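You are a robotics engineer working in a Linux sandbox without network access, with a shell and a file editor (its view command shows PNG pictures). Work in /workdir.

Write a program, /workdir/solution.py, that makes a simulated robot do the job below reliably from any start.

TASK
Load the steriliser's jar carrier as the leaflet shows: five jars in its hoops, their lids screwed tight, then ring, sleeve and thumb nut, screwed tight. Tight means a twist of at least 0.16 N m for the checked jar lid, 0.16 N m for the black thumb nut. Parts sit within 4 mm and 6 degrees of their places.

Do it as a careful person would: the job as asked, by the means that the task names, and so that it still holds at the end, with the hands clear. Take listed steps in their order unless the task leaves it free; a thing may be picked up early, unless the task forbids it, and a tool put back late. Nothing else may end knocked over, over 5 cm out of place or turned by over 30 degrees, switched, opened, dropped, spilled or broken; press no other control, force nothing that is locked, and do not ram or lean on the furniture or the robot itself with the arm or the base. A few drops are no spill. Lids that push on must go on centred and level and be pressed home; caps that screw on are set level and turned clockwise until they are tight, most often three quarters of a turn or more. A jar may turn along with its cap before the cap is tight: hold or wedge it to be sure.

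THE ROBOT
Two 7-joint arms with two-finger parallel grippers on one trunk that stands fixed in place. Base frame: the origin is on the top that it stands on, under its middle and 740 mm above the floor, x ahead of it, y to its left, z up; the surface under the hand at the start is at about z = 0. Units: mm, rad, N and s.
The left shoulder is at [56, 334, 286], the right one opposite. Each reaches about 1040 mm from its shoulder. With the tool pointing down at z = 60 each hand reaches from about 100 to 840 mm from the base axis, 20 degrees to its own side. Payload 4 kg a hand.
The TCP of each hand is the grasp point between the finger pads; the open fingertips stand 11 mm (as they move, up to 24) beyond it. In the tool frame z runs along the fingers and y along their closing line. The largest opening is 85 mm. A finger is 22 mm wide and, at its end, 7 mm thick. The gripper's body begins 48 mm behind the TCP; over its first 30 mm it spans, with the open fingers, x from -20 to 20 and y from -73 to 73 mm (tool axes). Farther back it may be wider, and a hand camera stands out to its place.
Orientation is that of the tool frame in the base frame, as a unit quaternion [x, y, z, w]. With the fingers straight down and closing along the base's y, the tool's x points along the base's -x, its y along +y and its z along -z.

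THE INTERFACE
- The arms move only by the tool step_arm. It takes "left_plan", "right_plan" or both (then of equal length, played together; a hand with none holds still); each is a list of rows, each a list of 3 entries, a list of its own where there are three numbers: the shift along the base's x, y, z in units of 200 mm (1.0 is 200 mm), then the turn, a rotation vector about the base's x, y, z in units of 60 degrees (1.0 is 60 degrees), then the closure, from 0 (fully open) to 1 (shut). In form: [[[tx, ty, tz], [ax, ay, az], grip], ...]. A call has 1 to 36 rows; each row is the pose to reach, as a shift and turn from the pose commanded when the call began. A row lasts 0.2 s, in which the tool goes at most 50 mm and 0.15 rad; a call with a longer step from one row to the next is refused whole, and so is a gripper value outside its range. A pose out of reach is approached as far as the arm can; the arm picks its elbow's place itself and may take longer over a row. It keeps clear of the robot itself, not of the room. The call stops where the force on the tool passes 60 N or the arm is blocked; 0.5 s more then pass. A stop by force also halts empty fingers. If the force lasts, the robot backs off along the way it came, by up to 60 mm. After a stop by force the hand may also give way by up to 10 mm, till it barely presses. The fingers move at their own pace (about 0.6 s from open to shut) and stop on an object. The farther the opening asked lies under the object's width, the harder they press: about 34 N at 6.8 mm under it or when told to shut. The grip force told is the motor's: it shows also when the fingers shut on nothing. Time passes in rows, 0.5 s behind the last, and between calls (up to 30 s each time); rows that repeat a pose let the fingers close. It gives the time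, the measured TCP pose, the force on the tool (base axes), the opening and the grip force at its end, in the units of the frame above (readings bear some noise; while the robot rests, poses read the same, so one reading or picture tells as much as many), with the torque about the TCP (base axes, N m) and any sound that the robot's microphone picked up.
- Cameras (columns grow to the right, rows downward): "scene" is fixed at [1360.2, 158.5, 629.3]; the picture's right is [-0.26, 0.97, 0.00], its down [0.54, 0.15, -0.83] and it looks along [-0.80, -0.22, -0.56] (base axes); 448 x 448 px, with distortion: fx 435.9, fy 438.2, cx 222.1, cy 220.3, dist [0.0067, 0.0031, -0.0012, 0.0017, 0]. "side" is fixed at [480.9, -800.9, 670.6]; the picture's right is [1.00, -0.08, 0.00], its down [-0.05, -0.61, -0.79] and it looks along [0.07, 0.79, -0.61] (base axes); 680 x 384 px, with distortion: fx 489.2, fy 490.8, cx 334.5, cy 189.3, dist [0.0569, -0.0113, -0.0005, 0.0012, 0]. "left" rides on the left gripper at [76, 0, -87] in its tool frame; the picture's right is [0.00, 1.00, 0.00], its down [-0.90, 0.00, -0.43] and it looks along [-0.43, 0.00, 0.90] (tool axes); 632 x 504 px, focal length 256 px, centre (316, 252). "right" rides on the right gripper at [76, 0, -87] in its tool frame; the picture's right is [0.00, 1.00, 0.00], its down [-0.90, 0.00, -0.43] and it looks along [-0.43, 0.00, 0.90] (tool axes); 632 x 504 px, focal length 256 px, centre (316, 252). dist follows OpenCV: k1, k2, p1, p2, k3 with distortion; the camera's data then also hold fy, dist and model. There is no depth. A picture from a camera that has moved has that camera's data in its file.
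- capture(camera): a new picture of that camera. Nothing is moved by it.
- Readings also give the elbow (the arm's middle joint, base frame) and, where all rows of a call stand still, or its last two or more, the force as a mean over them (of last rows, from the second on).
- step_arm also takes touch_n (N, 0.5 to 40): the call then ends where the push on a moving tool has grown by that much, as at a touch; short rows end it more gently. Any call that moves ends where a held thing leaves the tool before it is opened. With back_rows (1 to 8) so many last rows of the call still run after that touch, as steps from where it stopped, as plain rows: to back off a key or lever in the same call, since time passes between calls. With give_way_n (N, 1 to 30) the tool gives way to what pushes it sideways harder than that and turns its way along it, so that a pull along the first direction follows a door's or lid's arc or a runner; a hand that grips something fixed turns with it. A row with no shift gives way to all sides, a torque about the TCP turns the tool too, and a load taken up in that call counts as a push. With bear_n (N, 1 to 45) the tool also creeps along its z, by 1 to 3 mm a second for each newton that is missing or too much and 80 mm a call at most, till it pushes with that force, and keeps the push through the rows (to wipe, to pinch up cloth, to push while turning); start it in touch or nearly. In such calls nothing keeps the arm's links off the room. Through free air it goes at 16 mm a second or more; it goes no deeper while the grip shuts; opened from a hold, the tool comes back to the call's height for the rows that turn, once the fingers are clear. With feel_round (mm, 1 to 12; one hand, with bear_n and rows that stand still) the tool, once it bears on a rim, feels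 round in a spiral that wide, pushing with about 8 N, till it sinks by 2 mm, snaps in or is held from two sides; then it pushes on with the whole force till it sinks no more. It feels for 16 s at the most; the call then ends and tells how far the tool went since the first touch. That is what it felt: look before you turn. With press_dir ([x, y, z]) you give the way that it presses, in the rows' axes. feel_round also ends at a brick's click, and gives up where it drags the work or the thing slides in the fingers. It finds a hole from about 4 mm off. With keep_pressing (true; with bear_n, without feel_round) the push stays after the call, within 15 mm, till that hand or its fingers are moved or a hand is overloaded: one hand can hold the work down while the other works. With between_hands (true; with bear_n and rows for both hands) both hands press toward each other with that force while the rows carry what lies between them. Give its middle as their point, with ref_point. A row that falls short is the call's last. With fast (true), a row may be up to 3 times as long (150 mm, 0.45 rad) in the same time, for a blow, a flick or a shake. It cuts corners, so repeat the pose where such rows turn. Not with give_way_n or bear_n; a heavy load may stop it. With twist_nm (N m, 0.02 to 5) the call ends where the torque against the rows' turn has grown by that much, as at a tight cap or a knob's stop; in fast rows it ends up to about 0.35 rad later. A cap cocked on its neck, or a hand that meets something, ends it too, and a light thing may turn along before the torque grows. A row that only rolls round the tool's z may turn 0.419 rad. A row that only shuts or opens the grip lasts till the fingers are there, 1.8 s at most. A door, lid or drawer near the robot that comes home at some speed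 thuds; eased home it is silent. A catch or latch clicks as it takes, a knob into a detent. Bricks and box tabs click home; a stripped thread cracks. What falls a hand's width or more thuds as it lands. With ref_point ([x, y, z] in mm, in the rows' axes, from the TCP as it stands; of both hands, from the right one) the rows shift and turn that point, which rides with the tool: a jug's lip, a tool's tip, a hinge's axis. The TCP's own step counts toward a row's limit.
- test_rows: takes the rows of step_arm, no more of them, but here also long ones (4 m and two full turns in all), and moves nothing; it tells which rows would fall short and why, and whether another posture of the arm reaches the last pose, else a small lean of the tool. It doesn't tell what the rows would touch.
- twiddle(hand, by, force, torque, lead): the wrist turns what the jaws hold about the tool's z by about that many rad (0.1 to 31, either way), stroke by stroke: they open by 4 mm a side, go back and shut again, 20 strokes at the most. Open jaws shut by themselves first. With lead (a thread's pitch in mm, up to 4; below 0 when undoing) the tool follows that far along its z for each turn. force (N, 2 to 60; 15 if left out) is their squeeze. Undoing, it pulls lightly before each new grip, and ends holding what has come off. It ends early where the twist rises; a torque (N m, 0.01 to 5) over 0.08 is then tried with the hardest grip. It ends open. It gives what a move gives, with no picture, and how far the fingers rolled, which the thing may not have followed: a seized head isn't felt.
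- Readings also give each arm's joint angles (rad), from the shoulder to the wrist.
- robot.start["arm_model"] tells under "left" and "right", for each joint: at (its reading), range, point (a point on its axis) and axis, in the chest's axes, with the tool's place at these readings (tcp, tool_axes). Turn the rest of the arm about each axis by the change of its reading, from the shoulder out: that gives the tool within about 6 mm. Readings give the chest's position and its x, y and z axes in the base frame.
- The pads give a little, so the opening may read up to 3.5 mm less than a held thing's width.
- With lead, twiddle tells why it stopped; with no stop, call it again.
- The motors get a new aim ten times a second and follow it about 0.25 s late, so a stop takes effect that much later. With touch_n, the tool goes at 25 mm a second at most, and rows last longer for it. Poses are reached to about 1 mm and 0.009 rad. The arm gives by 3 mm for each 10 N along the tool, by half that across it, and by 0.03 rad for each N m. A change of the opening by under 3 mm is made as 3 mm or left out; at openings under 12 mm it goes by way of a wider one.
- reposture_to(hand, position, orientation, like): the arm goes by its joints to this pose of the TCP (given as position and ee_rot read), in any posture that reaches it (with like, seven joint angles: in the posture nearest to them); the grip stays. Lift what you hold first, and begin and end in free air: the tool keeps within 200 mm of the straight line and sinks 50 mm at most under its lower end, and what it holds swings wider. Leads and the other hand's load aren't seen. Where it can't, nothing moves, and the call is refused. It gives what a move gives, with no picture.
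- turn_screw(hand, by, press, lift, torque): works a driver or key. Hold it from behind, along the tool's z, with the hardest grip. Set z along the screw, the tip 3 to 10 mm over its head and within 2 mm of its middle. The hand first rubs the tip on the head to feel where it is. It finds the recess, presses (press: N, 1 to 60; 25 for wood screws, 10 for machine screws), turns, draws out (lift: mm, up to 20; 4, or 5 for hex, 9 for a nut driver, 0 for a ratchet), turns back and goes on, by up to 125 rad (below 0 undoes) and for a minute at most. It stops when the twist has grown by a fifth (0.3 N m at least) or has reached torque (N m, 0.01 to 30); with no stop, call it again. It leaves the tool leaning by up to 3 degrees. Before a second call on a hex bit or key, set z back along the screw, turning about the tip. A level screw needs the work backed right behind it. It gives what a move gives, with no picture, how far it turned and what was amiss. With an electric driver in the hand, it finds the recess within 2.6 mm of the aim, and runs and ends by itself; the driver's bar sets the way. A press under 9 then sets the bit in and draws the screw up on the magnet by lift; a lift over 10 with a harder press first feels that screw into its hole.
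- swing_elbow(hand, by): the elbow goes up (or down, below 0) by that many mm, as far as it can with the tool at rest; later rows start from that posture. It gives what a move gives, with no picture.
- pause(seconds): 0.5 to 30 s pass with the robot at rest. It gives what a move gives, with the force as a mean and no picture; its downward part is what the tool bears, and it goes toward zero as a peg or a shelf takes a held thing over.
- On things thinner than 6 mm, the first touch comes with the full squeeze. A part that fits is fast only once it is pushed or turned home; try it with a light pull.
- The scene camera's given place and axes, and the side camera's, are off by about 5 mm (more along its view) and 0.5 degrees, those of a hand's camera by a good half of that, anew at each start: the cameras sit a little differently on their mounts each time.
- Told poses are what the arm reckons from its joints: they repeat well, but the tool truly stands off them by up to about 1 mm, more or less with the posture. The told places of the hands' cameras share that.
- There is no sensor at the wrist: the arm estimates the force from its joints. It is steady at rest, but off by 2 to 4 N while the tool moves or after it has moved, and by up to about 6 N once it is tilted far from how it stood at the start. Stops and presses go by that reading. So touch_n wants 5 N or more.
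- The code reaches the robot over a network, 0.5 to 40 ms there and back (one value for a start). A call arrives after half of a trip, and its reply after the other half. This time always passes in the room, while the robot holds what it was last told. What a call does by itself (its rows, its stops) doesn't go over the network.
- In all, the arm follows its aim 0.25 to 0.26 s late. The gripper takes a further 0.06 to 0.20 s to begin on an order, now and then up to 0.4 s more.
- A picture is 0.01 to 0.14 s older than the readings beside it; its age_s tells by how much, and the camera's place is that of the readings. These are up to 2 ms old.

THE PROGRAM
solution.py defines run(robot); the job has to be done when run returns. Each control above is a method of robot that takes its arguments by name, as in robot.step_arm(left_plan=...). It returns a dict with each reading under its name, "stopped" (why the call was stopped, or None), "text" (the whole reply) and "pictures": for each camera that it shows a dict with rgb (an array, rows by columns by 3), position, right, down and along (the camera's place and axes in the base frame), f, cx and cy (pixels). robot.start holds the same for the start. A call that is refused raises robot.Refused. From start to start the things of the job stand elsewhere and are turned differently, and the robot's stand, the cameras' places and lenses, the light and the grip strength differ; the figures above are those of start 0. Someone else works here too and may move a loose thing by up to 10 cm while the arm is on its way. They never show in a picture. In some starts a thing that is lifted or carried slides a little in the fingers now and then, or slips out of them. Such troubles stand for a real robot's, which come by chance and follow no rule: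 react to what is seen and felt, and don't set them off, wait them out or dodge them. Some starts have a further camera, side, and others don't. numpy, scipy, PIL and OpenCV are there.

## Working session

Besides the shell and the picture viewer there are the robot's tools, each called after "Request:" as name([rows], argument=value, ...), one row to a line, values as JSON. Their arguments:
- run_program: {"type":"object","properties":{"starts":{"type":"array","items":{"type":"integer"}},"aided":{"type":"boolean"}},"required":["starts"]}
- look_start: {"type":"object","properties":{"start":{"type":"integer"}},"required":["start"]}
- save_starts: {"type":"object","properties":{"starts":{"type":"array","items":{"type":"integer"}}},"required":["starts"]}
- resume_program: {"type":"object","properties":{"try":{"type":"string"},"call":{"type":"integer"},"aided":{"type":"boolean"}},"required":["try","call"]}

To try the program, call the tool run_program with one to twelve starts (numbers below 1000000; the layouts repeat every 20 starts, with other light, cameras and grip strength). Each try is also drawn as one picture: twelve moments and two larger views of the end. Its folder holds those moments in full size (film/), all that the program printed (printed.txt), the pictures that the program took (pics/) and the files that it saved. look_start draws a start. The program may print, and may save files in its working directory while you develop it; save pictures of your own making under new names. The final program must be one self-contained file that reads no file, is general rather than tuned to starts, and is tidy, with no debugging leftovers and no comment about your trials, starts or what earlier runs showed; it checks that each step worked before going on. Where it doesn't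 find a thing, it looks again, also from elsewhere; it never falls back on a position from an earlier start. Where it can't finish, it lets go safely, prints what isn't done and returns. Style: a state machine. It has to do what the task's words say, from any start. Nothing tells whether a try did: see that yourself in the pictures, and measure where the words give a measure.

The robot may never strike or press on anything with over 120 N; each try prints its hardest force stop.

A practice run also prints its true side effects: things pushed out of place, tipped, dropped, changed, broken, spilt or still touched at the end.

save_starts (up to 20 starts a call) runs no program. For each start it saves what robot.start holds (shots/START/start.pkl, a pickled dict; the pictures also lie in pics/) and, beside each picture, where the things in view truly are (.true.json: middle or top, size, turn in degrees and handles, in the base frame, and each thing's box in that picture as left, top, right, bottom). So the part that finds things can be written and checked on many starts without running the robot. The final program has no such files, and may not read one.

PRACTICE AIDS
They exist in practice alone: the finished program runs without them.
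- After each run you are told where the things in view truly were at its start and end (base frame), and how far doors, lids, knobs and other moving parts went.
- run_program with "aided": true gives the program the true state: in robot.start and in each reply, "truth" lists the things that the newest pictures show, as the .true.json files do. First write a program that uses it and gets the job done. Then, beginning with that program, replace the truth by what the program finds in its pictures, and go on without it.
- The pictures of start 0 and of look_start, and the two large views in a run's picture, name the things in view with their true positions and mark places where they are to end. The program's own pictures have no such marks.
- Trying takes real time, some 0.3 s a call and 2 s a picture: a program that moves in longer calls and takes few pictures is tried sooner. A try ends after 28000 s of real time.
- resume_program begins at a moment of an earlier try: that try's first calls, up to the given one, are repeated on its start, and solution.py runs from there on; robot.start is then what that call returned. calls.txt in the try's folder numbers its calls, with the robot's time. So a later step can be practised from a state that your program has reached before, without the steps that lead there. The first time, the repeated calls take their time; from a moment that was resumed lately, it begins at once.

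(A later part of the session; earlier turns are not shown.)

```bash
cd /workdir; cat src/f_job.py
```

```text
# ---------------------------------------------------------------- the job, as a state machine

# Places over the table from which each hand's camera looks round: x, y, and its heading and pitch in degrees.
LOOKOUTS = {"right": [(430, -330, 180, 8), (590, -260, 40, 10), (470, -90, 100, 0)],
            "left": [(430, 260, 170, 8), (620, 260, -40, 12), (560, 90, -90, 0)]}
LOOKOUT_HEIGHT, INSPECTION_HEIGHT = 320.0, 215.0
LID_TWIST, NUT_TWIST = 0.18, 0.25
MOST_TROUBLES, MOST_SEARCHES, MOST_TRANSFERS = 30, 4, 70


class Job:
    """Each state is a method that does one step, checks it and returns the next state."""

    def __init__(self, robot):
        self.world = World()
        self.rig = Rig(robot, self.world)
        self.planner = Planner(self.rig)
        self.hand = self.rig.hands[1]
        self.inspector = self.transfer = self.clamp = self.thing = self.doubt = None
        self.calibrated = self.second_look = False
        self.troubles = self.searches = self.transfers = 0
        self.random = np.random.default_rng(0)

    def run(self):
        state = self.start
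        while state is not None:
            try:
                state = state()
            except Trouble as trouble:
                print("%s: %s" % (state.__name__, trouble))
                self.troubles += 1
                self.planner.variety = min(self.troubles, 4)
                state = self.recover if self.troubles < MOST_TROUBLES else self.leave

    # ------------------------------------------------------------ moves that several states share

    def use(self, hand):
        hand.other.park()
        self.hand = hand

    def views_of(self, place, height):
        """Two pictures of a place from above, taken side by side."""
        hand, options = self.hand, []
        out = np.cross(at_height(place, 0) - at_height(hand.chain.shoulder, 0), UP)
        for pitch in 0, 0.3, -0.4, 0.6, 0.85:
            for yaw in np.radians(np.arange(0, 360, 20)):
                R = rot(unit(out) * pitch) @ tool(yaw)
                middle = at_height(place, 0) + R[:, 2] * height / R[2, 2] - 25 * R[:, 0]
                poses = sorted(((middle + side * R[:, 1], R) for side in (-42, 42)),
                               key=lambda pose: norm(pose[0] - hand.pose[0]))
                if room(self.world, poses, hand.opening).min() > 12:
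                    options.append((hand.posture_for(poses)[1] + self.planner.variety * self.random.random(), poses))
            cost, poses = min(options, key=lambda option: option[0], default=(math.inf, None))
            if cost < math.inf:
                hand.go(poses)
                first = hand.look()
                hand.line(*poses[1])
                return [first, hand.look()]
        raise Trouble("the %s hand cannot get a view of (%.0f, %.0f)" % (hand.side, *place[:2]))

    def hover_over(self, thing, opening, low, sweep):
        """Brings the empty hand above a fitted part, from where it can go down to low and turn by sweep."""
        hand, top = self.hand, thing.top[2] + fingertip(opening) + 12
        skip = [t for t in self.world.fitted() if t.slot == thing.slot and gap(t.centre, thing.centre) < 10]
        skip += ["carrier"] * (ENTRIES[thing.kind] == POST_TOP)
        options = []
        for hand in hand, hand.other:
            for yaw in np.radians(np.arange(0, 360, 10)):
                poses = [(at_height(thing.centre, z), tool(yaw + turn))
                         for z, turn in ((top, 0), (low, 0), (low, sweep / 2), (low, sweep))]
                free = room(self.world, poses, opening, skip).min()
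                if free > 2:
                    options.append((hand.posture_for(poses)[1] + 0.4 * max(12 - free, 0), poses))
            cost, poses = min(options, key=lambda option: option[0], default=(math.inf, None))
            if cost < math.inf:
                self.use(hand)
                hand.set_opening(opening)
                hand.go(poses)
                return
        raise Trouble("no hand can reach the fitted %s" % thing.kind)

    def take_hold(self, thing, sweep):
        """Grips a fitted part from above so that it can be turned by sweep."""
        low = thing.foot[2] + GRIPS[thing.kind][0] - GRIPS[thing.kind][1] + fingertip(thing.grip_width)
        self.hover_over(thing, thing.grip_width + 12, low, sweep)
        self.hand.reach((at_height(thing.centre, low), self.hand.aim[1]))
        self.hand.grip(thing)

    def is_down(self, thing, opening, allowed):
        """Feels with the fingertips whether the top of a screwed part is as low as it should be."""
        hand, down = self.hand, SCREWED_DOWN[thing.kind] + thing.height + fingertip(opening)
        above = at_height(thing.centre, down + SEATS[thing.kind] - SCREWED_DOWN[thing.kind] + 7)
        hand.line(above, twist_nm=2)
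        hand.set_opening(opening)
        touched = hand.line(at_height(above, down - 6), pace=3, touch_n=6)
        height = hand.pose[0][2] - down
        hand.line(above, twist_nm=2)
        if not touched:
            raise Trouble("the fingertips do not find the %s" % thing.kind)
        return height < allowed

    # ------------------------------------------------------------ finding things

    def start(self):
        for hand in self.rig.hands:
            hand.line(at_height(hand.pose[0], max(hand.pose[0][2], LOOKOUT_HEIGHT)))
        return self.survey

    def survey(self):
        """Looks over the whole table with both hands' cameras and finds everything anew."""
        world, views = self.world, []
        if self.doubt is not None:
            views += self.views_of(self.doubt, INSPECTION_HEIGHT + 25)
        for hand in self.hand, self.hand.other:
            self.use(hand)
            for x, y, yaw, pitch in LOOKOUTS[hand.side]:
                shift = self.random.uniform(-1, 1, 3) * min(self.searches + self.troubles, 2)
                pose = (vec(x + 30 * shift[0], y + 30 * shift[1], LOOKOUT_HEIGHT),
                        tool(math.radians(yaw + 15 * shift[2]), math.radians(pitch)))
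                if hand.posture_for([pose])[0] is not None:
                    hand.go([pose])
                    views.append(hand.look())
        locate_carrier(world, views)
        if self.calibrated:
            views += self.look_into_carrier()
        else:
            self.calibrate(views)
        find_parts(world, views)
        self.doubt = None
        self.searches += 1
        return self.choose

    def calibrate(self, views):
        """Corrects both cameras' mounts on the carrier's plate, and finds the board and the leaflet."""
        world = self.world
        own = {hand: [view for view in views if view.mount is hand.mount] for hand in self.rig.hands}
        find_furniture(world, views)
        for hand in self.hand, self.hand.other:
            self.use(hand)
            out = bearing(world.carrier.centre - hand.chain.shoulder)
            for turn, back in (60, 20), (180, -10), (300, 50):
                yaw = out + math.radians(turn)
                pose = at_height(world.carrier.centre - back * heading(yaw), INSPECTION_HEIGHT), tool(yaw)
                if room(world, [pose], hand.opening)[0] > 12 and hand.posture_for([pose])[0] is not None:
                    hand.go([pose])
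                    own[hand].append(hand.look())
            track_carrier(world, own[hand][-2:])
            world.move_carrier(calibrate(own[hand], world.carrier))
        find_furniture(world, views)
        self.calibrated = True

    def look_into_carrier(self):
        """Measures the carrier and all that is in it with the working hand's camera."""
        self.inspector = None
        views = self.views_of(self.world.carrier.centre, INSPECTION_HEIGHT)
        track_carrier(self.world, views)
        read_carrier(self.world, views)
        self.inspector = self.hand
        return views

    def inspect(self):
        self.look_into_carrier()
        return self.choose

    # ------------------------------------------------------------ what comes next

    def choose(self):
        world = self.world
        for thing in world.fitted():
            self.thing, step = thing, None
            if thing.kind == "lid" and not thing.screwed:
                step = self.screw_lid
            elif thing.kind == "lid" and not thing.tight and not world.free_slots("lid"):
                step = self.hold_jar
            elif thing.kind == "ring" and abs(world.ring_turn(thing)) > 0.045 and not world.of("sleeve", True):
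                step = self.turn_ring
            elif thing.kind == "nut" and not thing.tight:
                step = self.screw_nut
            if step is not None:
                return step if self.inspector else self.inspect
        kind = next((kind for kind in COUNTS if world.free_slots(kind)), None)
        if kind is None:
            return self.leave if self.inspector else self.inspect
        if len(world.things) < sum(COUNTS.values()) and self.searches < 2:
            return self.survey
        self.transfer = self.planner.plan(world.of(kind, False))
        if self.transfer is None:
            return self.survey if self.searches < MOST_SEARCHES else self.leave
        self.use(self.transfer.hand)
        if self.transfer.goal.fitted and self.inspector is not self.hand:
            return self.inspect
        self.transfers += 1
        return self.fetch if self.transfers < MOST_TRANSFERS else self.leave

    # ------------------------------------------------------------ taking, carrying and setting down

    def fetch(self):
        """Looks at the part from close by, and takes it."""
        world, hand, transfer = self.world, self.hand, self.transfer
        thing = self.thing = transfer.thing
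        others, views = [t for t in world.things if t is not thing], []
        hand.set_opening(GRIPS[thing.kind][2])
        hand.travel(transfer.posture)
        for pose in looking_poses(transfer.pose, transfer.side):
            if views:
                hand.line(*pose)
            views.append(hand.look())
            found = search_parts(world, thing.kind, views, 1, others, thing.centre, 14)
            if not found:
                world.things.remove(thing)
                raise Trouble("the %s is no longer where it was" % thing.kind)
        found = found[0]
        if found.look == "lying sleeve" and found.axis @ thing.axis < 0:
            found.axis = -found.axis
        changed = norm(found.centre - thing.centre) > 6 or angle_between(found.axis, thing.axis) > 0.08
        R = swing(thing.axis, found.axis) @ transfer.pose[1]
        thing.adopt(found)
        pose = grasp_pose(world, thing, R)
        if pose is None or changed and not self.second_look:
            self.second_look = True
            return self.choose
        self.second_look = False
        hand.line(pose[0] - 26 * R[:, 2], R)
        hand.reach(pose)
        hand.grip(thing)
        hand.take(thing)
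        return self.carry

    def carry(self):
        self.carry_to(self.transfer.goal)
        return self.insert if self.transfer.goal.fitted else self.set_down

    def carry_to(self, goal):
        hand = self.hand
        carry = Carry(hand, hand.load, goal)
        for most_raised in RAISES:
            for path, ending in carry.options(hand.aim, hand.held, most_raised, 12):
                if len(hand.follow(hand.joints[None], [hand.aim] + path[1::2] + ending, 0)[0]):
                    hand.trace(path)
                    return
        raise Trouble("there is no way to carry the %s" % goal.kind)

    def check_load(self, view):
        """Measures how the part lies in the fingers now."""
        hand = self.hand
        carried, value = measure_held(hand.carried, view, hand.pose[1])
        if value < 0.3 or not hand.grips(carried):
            raise Trouble("the %s is not seen in the fingers" % carried.kind)
        hand.held = carried.held_from(hand.pose)
        return carried

    def carrier_is_there(self, view):
        """Whether the carrier still stands under the held part; if it is seen to have moved, it is found anew."""
        world, hand, before = self.world, self.hand, self.world.carrier
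        if carrier_shows(world, [view], [hand.carried]):
            return True
        hand.line(hand.aim[0] + UP * 60)
        locate_carrier(world, [view, hand.look()], [hand.carried])
        return gap(world.carrier.centre, before.centre) < 3

    def set_down(self):
        """Lowers the part until the table or the board bears it, and lets go."""
        hand, thing = self.hand, self.hand.load
        drop = hand.carried.shell()[:, 2].min() - self.world.floor(hand.carried.centre)
        hand.line(hand.aim[0] - UP * (drop + 8), pace=4, touch_n=6)
        thing.adopt(hand.carried)
        if thing.look == thing.kind:
            thing.adopt(Thing(thing.kind, at_height(thing.centre, self.world.floor(thing.centre) + thing.height / 2),
                              UP, thing.spin))
        hand.let_go()
        return self.choose

    def insert(self):
        """Sets the part in its hoop, on its jar or on the post."""
        hand, thing, goal, view = self.hand, self.hand.load, self.transfer.goal, self.hand.look()
        carried = self.check_load(view)
        if not self.carrier_is_there(view):
            self.transfer.goal = self.world.seat(thing.kind, goal.slot)
            return self.carry
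        if carried.tilt > 0.12:
            raise Trouble("the %s has tilted in the fingers" % thing.kind)
        R = swing(carried.axis, UP) @ hand.pose[1]
        if thing.kind == "ring":
            R = rot(-self.world.ring_turn(carried) * UP) @ R
        p = goal.centre - R @ hand.held.centre
        hand.line(p + UP * (ENTRIES[thing.kind] + 5 - goal.foot[2]), R)
        for feeling in False, True:
            if feeling:
                hand.line(dwell=2, bear_n=8, feel_round=5)
            if not hand.line(at_height(hand.aim[0], p[2] - 7), pace=5, touch_n=6):
                raise Trouble("the %s finds nothing to rest on" % thing.kind)
            if hand.pose[0][2] < p[2] + 4.5:
                break
        else:
            raise Trouble("the %s does not go down in its place" % thing.kind)
        thing.adopt(goal)
        thing.slot, hand.load, self.searches = goal.slot, None, 1
        if thing.kind in SCREWED_DOWN:
            return self.screw_lid if thing.kind == "lid" else self.screw_nut
        hand.let_go()
        return self.inspect

    # ------------------------------------------------------------ screwing

    def screw_lid(self):
        """Turns the lid down in strokes, with a light push, until the jar turns along."""
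        lid = self.thing
        if not self.hand.grips(lid):
            self.take_hold(lid, -STROKE)
        hand = self.hand
        yaw, level = bearing(-hand.aim[1][:, 0]), SEATS["lid"] + 2 + fingertip(lid.grip_width)
        for stroke in range(4):
            z = level - min(0.9 * stroke, SEATS["lid"] - SCREWED_DOWN["lid"])
            if stroke or abs(hand.pose[0][2] - z) > 3:
                hand.set_opening(lid.grip_width + 8)
                hand.line(at_height(lid.centre, z), tool(bearing(-hand.aim[1][:, 0])), twist_nm=2)
                hand.line(R=tool(yaw), turn=0.4)
                hand.grip(lid)
            hand.line(at_height(lid.centre, z - 3), twist_nm=2)
            hand.line(at_height(lid.centre, z - 3.9), tool(yaw - STROKE), twist_nm=0.6)
        hand.set_opening(lid.grip_width + 8)
        lid.screwed = self.is_down(lid, 32, 1.7)
        if not lid.screwed:
            return self.back_off
        lid.centre[2] = SCREWED_DOWN["lid"] + lid.height / 2
        return self.inspect

    def back_off(self):
        """Turns a lid or the nut that has not gone down backwards a little, so that its thread can take anew."""
        thing = self.thing
        self.take_hold(thing, STROKE)
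        self.hand.line(R=rot(STROKE * UP) @ self.hand.aim[1], twist_nm=1)
        self.hand.let_go()
        self.transfers += 4
        return self.inspect if self.transfers < MOST_TRANSFERS else self.leave

    def hold_jar(self):
        """Measures a lid with one hand's camera, and takes hold of its jar from the side with the other hand."""
        lid = self.thing
        clamp = self.clamp = self.planner.clamp(lid)
        if clamp is None:
            raise Trouble("the hands cannot get at a jar and its lid together")
        self.use(clamp.holder)
        for self.hand, posture in zip((clamp.holder, clamp.turner), clamp.postures):
            self.hand.set_opening(CLAMP_OPENING)
            self.hand.travel(posture)
        views = [self.hand.look()]
        self.hand.line(*looking_poses(clamp.turning(lid), clamp.side)[1])
        found, value = measure_fitted(self.world, lid, views + [self.hand.look()])
        if value < 0.35 or gap(found.centre, lid.centre) > 7:
            raise Trouble("a lid is no longer where it was")
        jar = self.world.in_slot("jar", lid.slot)
        lid.centre[:2] = jar.centre[:2] = found.centre[:2]
        clamp.holder.line(*clamp.holding(lid, 45))
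        clamp.holder.reach(clamp.holding(lid))
        clamp.holder.grip(jar)
        return self.tighten_lid

    def tighten_lid(self):
        """Turns the lid of the held jar in short strokes, until it has stood firm through several in a row."""
        lid, clamp, firm = self.thing, self.clamp, 0
        holder, turner = clamp.holder, clamp.turner
        turner.line(*clamp.turning(lid, 0, 22))
        turner.reach(clamp.turning(lid))
        for _ in range(int(1.3 / clamp.sweep) + 2):
            turner.line(*clamp.turning(lid, clamp.sweep), twist_nm=0.5)
            turner.grip(lid)
            stroke = [clamp.turning(lid, angle) for angle in np.arange(-clamp.sweep, clamp.sweep, 0.05)[::-1]]
            stopped = turner.trace(stroke, twist_nm=0.5)
            twist = turner.twist_about(lid.centre) - holder.twist_about(lid.centre)
            turner.set_opening(CLAMP_OPENING - 3)
            twist -= turner.twist_about(lid.centre) - holder.twist_about(lid.centre)
            firm = firm + 1 if stopped or twist / 2 > LID_TWIST else 0
            if firm >= max(2, 0.29 / clamp.sweep):
                lid.tight = True
                break
        else:
            lid.screwed = False
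            raise Trouble("a lid does not get tight")
        turner.let_go(CLAMP_RETREAT)
        holder.set_opening(CLAMP_OPENING)
        holder.let_go(CLAMP_RETREAT)
        return self.choose if any(not lid.tight for lid in self.world.of("lid")) else self.inspect

    def turn_ring(self):
        """Turns the ring on the post until its spokes point at the lids."""
        ring = self.thing
        turn = -self.world.ring_turn(ring)
        self.take_hold(ring, turn)
        self.hand.line(R=rot(turn * UP) @ self.hand.aim[1], turn=0.05, twist_nm=1)
        self.hand.let_go()
        self.transfers += 1
        return self.inspect if self.transfers < MOST_TRANSFERS else self.leave

    def screw_nut(self):
        """Runs the nut down the post until the twist rises, and tries that once more."""
        nut = self.thing
        if not self.hand.grips(nut):
            self.take_hold(nut, -STROKE)
        hand, stops = self.hand, 0
        for _ in range(8):
            reply = self.rig.call("twiddle", hand=hand.side, by=20, lead=1.5, torque=NUT_TWIST, force=15)
            hand.aim, hand.asked = hand.pose, hand.opening
            stops = stops + 1 if "torque asked for" in (reply["stopped"] or "") else 0
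            if stops == 2:
                break
        else:
            raise Trouble("the nut does not get tight")
        nut.tight = self.is_down(nut, 19, 3)
        if not nut.tight:
            return self.back_off
        nut.centre[2] = SCREWED_DOWN["nut"] + nut.height / 2
        hand.let_go()
        return self.inspect

    # ------------------------------------------------------------ when something went wrong, and at the end

    def recover(self):
        """Puts down what the hand still holds, draws back, and has everything looked at again."""
        hand = self.hand
        self.doubt = None if self.world.board is None else hand.pose[0] + 20 * hand.pose[1][:, 2]
        self.draw_back()
        self.searches = min(self.searches, 1)
        return self.survey

    def draw_back(self):
        """Frees both hands and takes them out from between the things."""
        for hand in self.hand, self.hand.other:
            hand.aim = hand.pose
            if hand.load is not None and hand.grips(hand.load):
                self.put_down()
            if hand.load is not None:
                self.world.things.remove(hand.load)
                hand.load = None
            if room(self.world, [hand.pose], hand.opening)[0] < 25:
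                hand.let_go(CLAMP_RETREAT if hand.pose[1][2, 2] > -0.8 else RETREAT)

    def put_down(self):
        """Sets the held part down where it was taken from, or else on another free place."""
        hand, thing = self.hand, self.hand.load
        spots = self.planner.spots(thing)
        if thing.tilt < 0.07:
            spots.insert(0, thing.foot)
        elif not hand.carried.tilt < 0.3 and self.world.relief(hand.carried.centre, 45, [thing]) <= BOARD_TOP:
            spots = []
        for spot in spots:
            try:
                self.carry_to(Thing(thing.kind, spot + UP * thing.height / 2))
                break
            except Trouble:
                if not hand.grips(thing):
                    break
        if hand.grips(thing):
            self.set_down()
        self.doubt = hand.pose[0]

    def leave(self):
        """Takes both hands clear, and tells what is not done."""
        try:
            self.draw_back()
            for hand in self.hand, self.hand.other:
                hand.park()
        except Trouble as trouble:
            print("leave: %s" % trouble)
        left = ["%d %s not fitted" % (len(self.world.free_slots(kind)), kind)
                for kind in COUNTS if self.world.free_slots(kind)]
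        left += ["%s not tight" % t.kind for t in self.world.fitted() if t.kind in SCREWED_DOWN and not t.tight]
        print("Not done: " + ", ".join(left) if left else "The carrier is loaded.")
        return None


def run(robot):
    Job(robot).run()
```

```bash
cd /workdir; cat dev/log.py; cat dev/ed.py; cat dev/held.py; cat dev/ins.py; cat dev/moved.py; cat dev/rr.py; ls runs/027_start60; ls v dev
```

```text
import time as _time, os as _os, json as _json, pickle as _pickle, traceback as _tb
np.set_printoptions(precision=2,suppress=True,linewidth=250)
_T0=_time.time(); _TRUTH=[]; _REC=[]; _JOB=[]
KN={'small rillettes jar':'jar','checked jar lid':'lid','clamping ring':'ring','wooden sleeve':'sleeve','black thumb nut':'nut','jar carrier':'carrier','leaflet':'leaflet','jar board':'board'}
def LOG(*a):
    with open('log.txt','a') as f: print('%5.0f'%(_time.time()-_T0),*a,file=f)
def _f(v): return '['+' '.join('%.1f'%x for x in v)+']'
def _th(t): return dict(kind=t.kind,centre=t.centre.tolist(),axis=t.axis.tolist(),spin=t.spin,slot=t.slot,tight=t.tight,screwed=t.screwed)
def _state():
    j=_JOB[0]; w=j.world; fl=lambda f:None if f is None else (*f.centre[:2].tolist(),f.yaw)
    return dict(things=[_th(t) for t in w.things],carrier=fl(w.carrier),board=fl(w.board),leaflet=fl(w.leaflet),mounts={h.side:h.mount.tolist() for h in j.rig.hands},hand=j.hand.side,
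        load=None if j.hand.load not in w.things else w.things.index(j.hand.load),carried=None if j.hand.load is None else _th(j.hand.carried),state=getattr(j,'_now',''))
_call=Rig.call
def _logged(self,name,**kw):
    try: r=_call(self,name,**kw)
    except Trouble as e:
        LOG('   REFUSED',name,e); raise
    n=getattr(self.robot,'_n',0)
    h=kw.get('hand') or ('left' if 'left_plan' in kw else 'right' if 'right_plan' in kw else _JOB[0].hand.side if name=='pause' else None)
    if h:
        R=Rotation.from_quat(r[h+'_ee_rot']).as_matrix(); H=self.hands[h=='right']
        ex=[l.split('; the commanded')[0][:120] for l in r['text'].split('\n') if not l.startswith(('left_','right_','time','chest')) and 'allow' not in l]
        lr=H.link_room(H.joints[None],H.other.joints)[0]
        LOG('   #%d'%n,name[:4],h[0],'t%.0f'%r['time'],_f(r[h+'_position']),'yaw %.0f tilt %.1f'%(np.degrees(bearing(-R[:,0])),np.degrees(angle_between(R[:,2],-UP))),'Fz',r[h+'_wrist_force'][2],'Tz',r[h+'_torque'][2],'w',r[h+'_gripper_width'],r[h+'_gripper_force'],
            ' '.join('%s=%s'%(k,v) for k,v in kw.items() if k not in ('hand','position','like','orientation','left_plan','right_plan')),'LINKROOM %.0f'%lr if lr<3 and getattr(_JOB[0],'_now','') not in('hold_jar','tighten_lid') else '','DQ %.2f'%np.abs(H.joints-kw['like']).max() if 'like' in kw and np.abs(H.joints-kw['like']).max()>.12 else '',
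            'TW %.2f %.2f'%(H.twist_about(_JOB[0].thing.centre),H.other.twist_about(_JOB[0].thing.centre)) if getattr(_JOB[0],'_now','')=='tighten_lid' else '','Fxy %s'%_f(r[h+'_wrist_force'][:2]) if norm(r[h+'_wrist_force'][:2])>7 else '',*ex)
    else:
        _TRUTH[:]=[dict(t,k=KN[t['name']]) for t in r.get('truth',[]) if t['name'] in KN]; H=self.hands[kw['camera']=='right']
        _REC.append(dict(_state(),n=n,cam=kw['camera'],truth=list(_TRUTH),opening=H.opening,R=H.pose[1].tolist())); _json.dump(_REC,open('rec.json','w'),default=float)
        LOG('   #%d'%n,'capture',len(_REC)-1)
    return r
Rig.call=_logged
def _err(t,kind=None):
    c=[o for o in _TRUTH if o['k']==(kind or t.kind)]
    if not c: return ''
    o=min(c,key=lambda o:norm(vec(*o['centre'])-t.centre)); e=t.centre-vec(*o['centre'][:2],np.mean(o['foot_top_z']))
    return 'err%s tilt%d'%(_f(e),o['tilt'])+(' spin%.1f'%((np.degrees(t.spin)-o['yaw']-90+36)%72-36) if kind or t.kind=='ring' else '')
def _wrap(name,show):
    f=globals()[name]
    def g(*a,**k):
        r=f(*a,**k)
        try: s=show(r,*a)
        except Exception as e: s='logerr %r'%e
        if s: LOG(' ',name,s)
        return r
    globals()[name]=g
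_wrap('search_parts',lambda r,w,kind,*a:' | '.join('%s v%.2f %s'%(t,t.value,_err(t) if len(a)>3 else '') for t in r) or 'no '+kind)
_wrap('measure_held',lambda r,t,*a:'%s v%.2f d%s %s'%(r[0],r[1],_f(r[0].centre-t.centre),_err(r[0])))
_wrap('measure_fitted',lambda r,w,t,*a:'%s%s z%.1f v%.2f d%s %s'%(t.kind,t.slot,r[0].foot[2],r[1],_f(r[0].centre-t.centre),_err(r[0])))
_wrap('match_holes',lambda r,v,g,reach,*a:reach==6 and 's%.1f d%s %.1f %s'%(r[1],_f((r[0].centre-g.centre)[:2]),np.degrees(r[0].yaw-g.yaw),_err(Thing('nut',at_height(r[0].centre,91.5),UP,r[0].yaw),'carrier')))
def _state_wrap(name):
    f=getattr(Job,name)
    def g(self):
        self._now=name; x=''
        if name=='fetch': t=self.transfer; x='%s %s -> %s slot %s lean %.0f'%(t.hand.side,t.thing,t.goal,t.goal.slot,np.degrees(angle_between(t.pose[1][:,2],-t.thing.axis)))
        if name=='tighten_lid': c=self.clamp; x='holder %s rise %.0f lean %.0f sweep %.0f'%(c.holder.side,np.degrees(c.rise),np.degrees(angle_between(c.axes[1][:,2],-UP)),np.degrees(c.sweep))
        LOG('STATE',name,x)
        if name=='choose': _pickle.dump(_state(),open('state_%d.pkl'%getattr(self.rig.robot,'_n',0),'wb'))
        try: return f(self)
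        except Trouble as e: LOG('TROUBLE',name,e); raise
    g.__name__=name; setattr(Job,name,g)
for _n in 'survey inspect choose fetch carry set_down insert screw_lid back_off hold_jar tighten_lid turn_ring screw_nut recover leave'.split(): _state_wrap(_n)
_isd=Job.is_down
def _is_down(self,thing,opening,allowed):
    r=_isd(self,thing,opening,allowed); LOG('  is_down',thing.kind,r); return r
Job.is_down=_is_down
def run(robot):
    j=Job(robot); _JOB.append(j)
    if 'RESUME' in globals(): RESUME(j)
    try: j.run()
    except Exception: LOG('CRASH',_tb.format_exc()); print('CRASH',_tb.format_exc()[-200:])
    finally: LOG('END troubles',j.troubles)
def sub(path, old, new, count=1):
    s=open(path).read()
    assert s.count(old)>=1, (path, old)
    assert count!=1 or s.count(old)==1, (path, old, s.count(old))
    open(path,'w').write(s.replace(old,new))
def cut(path, first, last, new):
    """replace from the start of `first` up to (not including) `last` (None: end of file)"""
    s=open(path).read(); assert s.count(first)==1,(first,s.count(first)); i=s.index(first)
    j=len(s) if last is None else s.index(last,i+1)
    open(path,'w').write(s[:i]+new+s[j:])
A,B,C,D,E,F=('/workdir/src/%s.py'%n for n in('a_geom','b_world','c_view','d_find','e_plan','f_job'))
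import sys,re,numpy as np,collections
rows=collections.defaultdict(list)
for d in sys.argv[1:]:
    L=open(d+'/log.txt').read().split('\n')
    for i,l in enumerate(L):
        m=re.search(r'measure_held (\w+) at \(\S+ \S+ (\S+)\), tilted (\d+) deg v(\S+) d\[(.*?)\] err\[(.*?)\] tilt(\d+)',l)
        if not m: continue
        yaw=np.radians(float(re.search(r'yaw (\S+)',[x for x in L[:i] if ' step ' in x][-1]).group(1)))
        R=np.array([[np.cos(yaw),np.sin(yaw),0],[-np.sin(yaw),np.cos(yaw),0],[0,0,1]])
        dd,e=(R@np.array(m.group(k).split(),float) for k in(5,6))
        rows[m.group(1)].append((d[-3:],float(m.group(4)),int(m.group(3)),int(m.group(7)),e-dd,e))
np.set_printoptions(precision=1,suppress=True)
for k,r in rows.items():
    P=np.array([x[4] for x in r]); E=np.array([x[5] for x in r]); ok=np.abs(P).max(1)<2.5
    print(k,len(r),'prior',P[ok].mean(0),P[ok].std(0),'meas',E[ok].mean(0),E[ok].std(0))
    for x in r:
        if np.abs(x[4]).max()>=2.5 or np.abs(x[5]).max()>3 or x[3]>2 or x[2]>3: print('   ',x[0],'v',x[1],'tilt meas/true',x[2],x[3],'prior err',x[4],'meas err',x[5])
import sys,re
kind=sys.argv[1]
for d in sys.argv[2:]:
    L=open(d+'/log.txt').read().split('\n')
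    for i,l in enumerate(L):
        if 'STATE insert' in l:
            blk=[]
            for m in L[i+1:]:
                if 'STATE' in m and 'screw' not in m: break
                blk.append(m)
            h=[m for m in blk if 'measure_held' in m]
            if not h or 'held '+kind not in h[0]: continue
            cz=[m for m in L[:i] if ' step ' in m][-1]; cz=float(re.search(r'\[\S+ \S+ (\S+)\]',cz).group(1))
            m=re.search(r'\(\S+ \S+ (\S+)\), tilted (\d+) deg v(\S+) d(\[.*?\]) err\[(\S+) (\S+) (\S+)\] tilt(\d+)',h[0])
            if not m: print(h[0]); continue
            off=cz-float(m.group(1)); s='%s v%s t%s/%s err %s %s %s |'%(d[-2:],m.group(3),m.group(2),m.group(8),*m.groups()[4:7])
            for b in blk:
                if 'STATE screw' in b: s+=' >'
                if ' step ' not in b: continue
                z=float(re.search(r'\[\S+ \S+ (\S+)\]',b).group(1)); w=re.search(r' w (\S+) (\S+)',b).groups()
                if 'touch_n=6' in b and '>' not in s: s+=' z%.1f(true %.1f)w%s'%(z-off,z-off-float(m.group(7)),w[0])
                elif 'feel_round' in b: s+=' FEEL'
                elif 'twist_nm=0.6' in b: s+=' w%s'%w[0]
                elif 'touch_n=6' in b: s+=' down%.1f'%z
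            s+=' '.join(b[6:60] for b in blk if 'TROUBLE' in b)
            print(s)
import json,sys,math
for d in sys.argv[1:]:
    R=json.load(open(d+'/rec.json')); out=[]
    for kind in 'leaflet','carrier','board':
        last=None
        for r in R:
            c=[(t['centre'][:2],t['yaw']) for t in r['truth'] if t['k']==kind]
            if not c: continue
            if last and (math.dist(c[0][0],last[0][0])>1.5 or abs(c[0][1]-last[0][1])>1.5): out.append('%s #%d..%d %s %s->%s'%(kind,last[1],r['n'],r['state'],last[0],c[0])); last=(c[0],r['n'])
            elif last: last=(last[0],r['n'])
            else: last=(c[0],r['n'])
    r=R[-1]; T=[t for x in R for t in x['truth'] if t['k']=='leaflet']
    if T and r['leaflet']:
        t=T[0]; dx,dy=r['leaflet'][0]-t['centre'][0],r['leaflet'][1]-t['centre'][1]; a=math.radians(t['yaw'])
        out.insert(0,'leaflet err along %.0f across %.0f yaw %.1f'%(dx*math.cos(a)+dy*math.sin(a),-dx*math.sin(a)+dy*math.cos(a),(math.degrees(r['leaflet'][2])-t['yaw']+180)%360-180))
    print(d[5:],'; '.join(out))
exec(open('/workdir/dev/ds.py').read())
def rrecs(d):
    d='/workdir/runs/'+d; out=json.load(open(d+'/rec.json'))
    files=sorted((f[:-4] for f in glob.glob(d+'/pics/*.png') if '/000_' not in f),key=lambda f:int(f.split('/')[-1].split('_')[0]))
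    for r,f in zip(out,files): r['path']=f; assert f.endswith(r['cam'])
    return out
def rview(r,m=None): return View(loadpic(r['path']),np.array(r['mounts'][r['cam']] if m is None else m[r['cam']]),r['opening'])
def rworld(r):
    w=World()
    for t in r['things']: th=Thing(t['kind'],t['centre'],t['axis'],t['spin'],t['slot']); th.tight=t['tight']; w.things.append(th)
    for k in 'carrier','board','leaflet': setattr(w,k,r[k] and Flat(*r[k]))

    if w.board: w.pegs=[w.board.to_base((320,10,0))]
    return w
calls.txt
film.png
log.txt
printed.txt
rec.json
solution.py
state_117.pkl
state_136.pkl
state_148.pkl
state_167.pkl
state_209.pkl
state_253.pkl
state_259.pkl
state_302.pkl
state_315.pkl
state_321.pkl
state_364.pkl
state_396.pkl
state_410.pkl
state_415.pkl
state_458.pkl
state_485.pkl
state_514.pkl
state_54.pkl
state_540.pkl
state_568.pkl
state_59.pkl
state_614.pkl
state_620.pkl
state_640.pkl
state_653.pkl
state_692.pkl
state_698.pkl
state_717.pkl
state_723.pkl
state_735.pkl
state_762.pkl
state_78.pkl
state_98.pkl
dev:
b1.py
b2.py
b3.py
b4.py
c1.py
c2.py
c3.py
c4.py
c5.py
c6.py
c7.py
common.py
crop.py
crop2.py
data.py
ds.py
e1.py
e2.py
e3.py
ed.py
f1.py
h1.py
h2.py
h3.py
h4.py
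h5.py
h6.py
h7.py
h8.py
held.py
ins.py
k0.py
lib.py
log.py
m1.py
m2.py
map.py
mk.sh
mock.py
mont.py
moved.py
off.py
p1.py
p2.py
p3.py
par.sh
q1.py
q2.py
q3.py
rel.py
rr.py
sl.sh
t1.py
t2.py
tl.py
truth.py
tw.py
undef.py
v1.py
v2.py
v3.py
x10.py
x11.py
x12.py
x13.py
x2.py
x3.py
x4.py
x5.py
x6.py
x7.py
x8.py
x9.py
xa.py
xlib.py
y1.py

v:
a.png
acc_20.pkl
acc_21.pkl
acc_22.pkl
acc_23.pkl
acc_24.pkl
acc_25.pkl
acc_26.pkl
acc_27.pkl
acc_28.pkl
acc_29.pkl
acc_30.pkl
acc_31.pkl
acc_32.pkl
acc_33.pkl
acc_34.pkl
acc_35.pkl
acc_36.pkl
acc_37.pkl
acc_38.pkl
acc_39.pkl
b.png
holes.pkl
jar.png
l.txt
lid.png
m.png
map.png
mount20.pkl
mount21.pkl
mount22.pkl
mount23.pkl
mount24.pkl
mount25.pkl
mount26.pkl
mount27.pkl
mount28.pkl
mount29.pkl
mount30.pkl
mount31.pkl
mount32.pkl
mount33.pkl
mount34.pkl
mount35.pkl
mount36.pkl
mount37.pkl
mount38.pkl
mount39.pkl
nut.png
poses_20.pkl
poses_21.pkl
poses_22.pkl
poses_23.pkl
poses_24.pkl
poses_25.pkl
poses_26.pkl
poses_27.pkl
poses_28.pkl
poses_29.pkl
poses_30.pkl
poses_31.pkl
poses_32.pkl
poses_33.pkl
poses_34.pkl
poses_35.pkl
poses_36.pkl
poses_37.pkl
poses_38.pkl
poses_39.pkl
ring.png
scene0.png
scene10.png
side.png
sleeve.png
src_024
src_025
```

```bash
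cd /workdir; python3 dev/held.py runs/027_start* 2>&1 | head -150
```

```text
jar 52 prior [ 0.  -0.1  0. ] [0.9 0.5 0.3] meas [-0.  -0.1 -0.1] [0.8 0.7 0.5]
    t60 v 0.63 tilt meas/true 1 0 prior err [0.3 0.3 4. ] meas err [0.8 0.4 0.4]
    t62 v 0.63 tilt meas/true 1 0 prior err [ 0.5 -0.4  5.2] meas err [ 0.2 -0.9 -0.2]
    t68 v 0.49 tilt meas/true 1 0 prior err [ 0.4 -0.6  3. ] meas err [-0.7 -0.5  1.9]
    t73 v 0.38 tilt meas/true 4 0 prior err [-11.4   0.1   6. ] meas err [-6.   0.7 12.8]
    t73 v 0.3 tilt meas/true 1 0 prior err [ 4.5 -0.4  7.8] meas err [ 5.8  0.2 10.8]
lid 50 prior [ 0.2 -0.  -0.1] [0.7 0.5 0.4] meas [ 0.7 -0.1 -0.4] [0.9 0.5 1.7]
    t61 v 0.71 tilt meas/true 3 0 prior err [-0.2  0.   0. ] meas err [-2.1 -0.9  8.3]
    t62 v 0.96 tilt meas/true 0 0 prior err [-0.4  0.6  2.8] meas err [ 0.4  0.6 -0.1]
    t68 v 0.61 tilt meas/true 1 0 prior err [-1.1  0.1 -0.4] meas err [ 0.3  0.3 -3.2]
    t73 v 0.78 tilt meas/true 3 4 prior err [ 0.1 -0.4 -2.5] meas err [ 0.9 -0.3 -2.5]
ring 9 prior [-0.4 -0.1 -0.1] [0.9 0.9 0.3] meas [-0.2 -0.3  0.3] [0.6 1.  0.8]
sleeve 11 prior [-0.3 -0.   0.1] [0.5 0.6 0.2] meas [-0.6 -0.   0.9] [1.5 0.6 3. ]
    t60 v 0.62 tilt meas/true 3 0 prior err [ 0.1  0.1 -0.2] meas err [-4.5  0.1  8.4]
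    t61 v 0.66 tilt meas/true 4 180 prior err [-0.1 -1.1 -0.1] meas err [ 1.4 -1.3 -4.8]
    t61 v 0.99 tilt meas/true 0 180 prior err [ 0.9  0.6 -0.2] meas err [ 1.6  0.5 -1.5]
    t70 v 0.63 tilt meas/true 2 180 prior err [-0.7 -0.3  0.3] meas err [-0.3  0.   0.5]
nut 9 prior [-0.1  0.  -0. ] [0.5 0.5 0.2] meas [ 0.2  0.  -0.3] [0.9 0.4 0.6]
```

```bash
cd /workdir; python3 dev/ins.py lid runs/027_start* 2>&1 | cut -c1-200; python3 dev/moved.py runs/027_start* | cut -c1-900
```

```text
60 v0.83 t0/0 err -0.6 -0.9 -1.0 | z84.4(true 85.4)w52.0 > w52.0 w52.4 w52.0 w52.0 down112.1
60 v0.66 t2/0 err -0.7 1.2 -1.5 | z85.4(true 86.9)w52.0 > w52.0 w52.4 w51.7 w52.0 down111.9
60 v1.11 t1/0 err -1.0 -0.3 0.2 | z85.6(true 85.4)w52.0 > w52.0 w52.4 w52.0 w51.7 down111.7
60 v0.81 t1/0 err -0.0 0.3 1.3 | z86.6(true 85.3)w52.0 > w52.0 w52.0 w52.4 w52.0 down111.8
60 v0.86 t1/0 err -1.5 0.0 1.0 | z86.4(true 85.4)w51.7 > w51.7 w52.0 w52.4 w52.0 down111.9
61 v0.85 t1/0 err -0.8 -1.6 -0.3 | z84.7(true 85.0)w52.0 > w52.0 w51.5 w52.0 w52.5 down111.8
61 v0.73 t1/0 err -0.8 1.0 -2.3 | z82.8(true 85.1)w52.5 > w52.5 w52.0 w51.5 w52.5 down111.8
61 v0.82 t1/0 err -0.2 -0.8 1.1 | z86.0(true 84.9)w52.0 > w52.0 w52.0 w52.5 w52.0 down111.7
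61 v0.71 t3/0 err -2.3 -0.3 8.3 | z96.3(true 88.0)w51.5 FEEL z91.4(true 83.1)w52.0TROUBLE insert the lid does not go down in its place
61 v0.96 t1/0 err -0.6 -0.5 1.0 | z90.0(true 89.0)w52.0 > w51.5 w52.5 w52.0 w52.0 down112.2
62 v0.80 t1/0 err 0.2 -0.1 -1.0 | z86.5(true 87.5)w52.5 > w52.5 w51.5 w52.1 w52.5 down111.6
62 v0.96 t0/0 err 0.7 -0.0 -0.1 | z85.7(true 85.8)w51.5 > w51.5 w52.1 w52.5 w52.1 down111.8
62 v0.75 t1/0 err -0.5 0.3 0.6 | z86.0(true 85.4)w52.5 > w52.5 w52.1 w51.5 w52.1 down112.1
62 v0.62 t0/0 err -0.6 0.6 -1.9 | z87.1(true 89.0)w52.5 > w52.8 w46.9 w46.5 w46.9 down109.4
62 v0.62 t1/0 err -0.5 0.9 -2.0 | z83.4(true 85.4)w51.5 > w51.5 w52.1 w52.5 w52.1 down112.0
66 v0.95 t1/0 err -1.4 -0.5 -0.9 | z86.1(true 87.0)w51.5 > w51.5 w51.5 w52.4 w52.1 down112.0
66 v0.56 t0/0 err -0.9 1.7 -2.1 | z82.9(true 85.0)w52.1 > w52.1 w52.4 w52.1 w51.5 down112.4
66 v1.05 t1/0 err 0.5 -0.8 0.4 | z85.8(true 85.4)w52.4 > w52.4 w52.1 w51.5 w52.4 down111.7
66 v0.77 t1/0 err 0.3 -0.3 0.0 | z89.9(true 89.9)w51.2 > w51.2 w52.1 w52.4 w51.5 down111.9
66 v0.67 t1/0 err -1.4 -0.3 -2.6 | z84.6(true 87.2)w51.2 > w51.2 w52.1 w52.4 w52.1 down111.7
68 v0.68 t1/0 err -0.6 -1.1 -1.2 | z84.2(true 85.4)w52.4 > w52.4 w52.0 w52.0 w52.4 down111.6
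68 v0.82 t0/0 err -0.2 -1.1 0.0 | z89.7(true 89.7)w52.0 > w52.0 w52.4 w52.0 w51.6 down111.6
68 v0.61 t1/0 err -0.4 -0.1 -3.2 | z84.8(true 88.0)w52.0 > w52.0 w52.0 w52.4 w52.0 down111.9
68 v0.68 t1/0 err -0.6 0.3 1.0 | z86.3(true 85.3)w52.0 > w52.0 w52.0 w52.4 w52.0 down111.8
68 v0.69 t1/0 err -0.9 1.0 -1.7 | z83.6(true 85.3)w51.2 > w51.2 w52.0 w52.4 w52.0 down111.8
69 v1.00 t1/0 err -0.3 -0.6 -0.2 | z85.1(true 85.3)w52.3 > w52.3 w51.5 w51.9 w52.3 down112.0
69 v0.80 t1/0 err 0.1 -0.0 0.5 | z86.3(true 85.8)w51.9 > w51.9 w52.3 w51.9 w51.5 down112.1
69 v0.84 t1/0 err 0.3 0.4 -0.5 | z85.2(true 85.7)w52.3 > w52.3 w51.9 w51.9 w52.3 down112.3
69 v0.92 t2/0 err 0.1 0.3 -0.2 | z85.0(true 85.2)w52.3 > w52.3 w51.9 w51.9 w52.3 down112.2
69 v0.57 t1/0 err -1.5 -0.3 -1.2 | z83.9(true 85.1)w52.3 > w52.3 w51.9 w51.5 w51.9 down112.1
70 v0.77 t0/0 err -0.3 0.5 0.5 | z85.7(true 85.2)w52.5 > w52.5 w51.8 w51.8 w52.5 down111.7
70 v0.71 t2/0 err -1.1 0.7 -0.8 | z84.7(true 85.5)w52.5 > w52.5 w51.5 w51.8 w52.5 down111.7
70 v0.59 t1/0 err 0.5 0.1 1.0 | z86.3(true 85.3)w52.5 > w52.5 w51.8 w51.8 w52.5 down111.4
70 v0.73 t0/0 err -0.5 0.9 0.0 | z85.5(true 85.5)w52.5 > w52.5 w51.8 w51.8 w52.5 down111.5
70 v0.83 t1/0 err -1.7 -0.0 -1.1 | z87.2(true 88.3)w52.5 > w52.5 w51.8 w51.8 w52.5 down111.8
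71 v0.78 t0/0 err -0.9 0.6 -0.6 | z84.5(true 85.1)w52.5 > w52.5 w51.4 w51.4 w52.5 down112.3
71 v0.68 t1/0 err -1.2 2.0 -0.9 | z84.4(true 85.3)w51.1 > w51.1 w52.1 w52.5 w52.1 down112.1
71 v1.01 t0/0 err -2.2 0.3 -0.8 | z87.5(true 88.3)w51.1 > w51.1 w52.1 w52.5 w52.1 down111.4
71 v0.84 t1/0 err -1.9 1.0 -0.2 | z84.9(true 85.1)w52.5 > w52.5 w52.1 w52.1 w52.5 down112.3
71 v0.78 t0/0 err -0.7 0.8 0.0 | z85.5(true 85.5)w52.5 > w52.5 w52.1 w51.4 w52.1 down112.4
73 v0.80 t0/0 err -0.9 0.3 -2.3 | z85.4(true 87.7)w52.4 > w52.4 w52.1 w51.1 w52.1 down111.9
73 v0.92 t0/0 err -0.3 -0.1 0.4 | z90.2(true 89.8)w51.5 FEEL z85.3(true 84.9)w51.5 > w51.5 w52.1 w52.4 w52.1 down111.5
73 v0.78 t3/4 err 0.7 0.6 -2.5 | z83.3(true 85.8)w51.5 > w51.5 w52.1 w52.4 w52.1 down111.9
73 v0.64 t2/1 err -1.3 0.1 -2.9 | z82.0(true 84.9)w52.4 > w52.4 w52.1 w52.1 w52.4 down111.8
73 v0.87 t0/0 err -0.3 -1.4 -0.2 | z85.2(true 85.4)w52.1 > w52.1 w52.4 w52.1 w52.1 down112.2
77 v0.89 t0/0 err 0.0 -2.1 -0.5 | z86.6(true 87.1)w52.5 > w52.5 w51.9 w51.9 w51.9 down112.1
77 v0.82 t1/0 err -0.3 -0.5 -0.2 | z87.4(true 87.6)w51.9 > w51.6 w52.5 w51.9 w51.9 down112.0
77 v0.79 t1/0 err -0.7 -0.2 -0.3 | z84.9(true 85.2)w51.9 > w51.9 w52.5 w51.9 w51.9 down111.8
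77 v0.77 t0/0 err -0.2 0.6 -1.8 | z83.2(true 85.0)w51.9 > w51.9 w51.9 w52.5 w51.6 down112.1
77 v1.07 t0/0 err -0.9 -0.6 0.2 | z87.7(true 87.5)w51.9 > w51.6 w52.5 w51.9 w51.9 down111.6
027_start60 leaflet err along 1 across 0 yaw -0.1; leaflet #552..576 hold_jar ([275.0, 186.0], 42.0)->([272.0, 190.0], 43.0); carrier #18..20 survey ([463.0, -10.0], 45.0)->([436.0, 4.0], 44.0)
027_start61 leaflet err along -1 across -1 yaw 0.3; leaflet #868..891 survey ([308.0, 216.0], 50.0)->([308.0, 219.0], 51.0); leaflet #948..973 survey ([308.0, 219.0], 51.0)->([310.0, 219.0], 50.0)
027_start62 leaflet err along 2 across -1 yaw -0.1
027_start66 leaflet err along 1 across 0 yaw -0.3
027_start68 leaflet err along 0 across -1 yaw 0.3; leaflet #491..516 hold_jar ([323.0, 213.0], 45.0)->([317.0, 220.0], 47.0)
027_start69 leaflet err along 0 across 1 yaw 0.5; leaflet #416..442 hold_jar ([281.0, -245.0], 135.0)->([278.0, -249.0], 135.0); leaflet #444..477 hold_jar ([278.0, -249.0], 135.0)->([277.0, -252.0], 134.0)
027_start70 leaflet err along -0 across -1 yaw 0.4; leaflet #444..453 hold_jar ([286.0, 215.0], 46.0)->([284.0, 216.0], 47.0)
027_start71 leaflet err along 0 across -1 yaw 0.2; leaflet #395..402 hold_jar ([252.0, 195.0], 43.0)->([250.0, 196.0], 43.0)
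027_start73 leaflet err along 1 across -0 yaw -0.4; carrier #64..75 survey ([485.0, -30.0], 90.0)->([499.0, -39.0], 70.0)
027_start77 leaflet err along -0 across -0 yaw -0.1; carrier #18..20 survey ([522.0, 23.0], -137.0)->([481.0, 69.0], -136.0)
```

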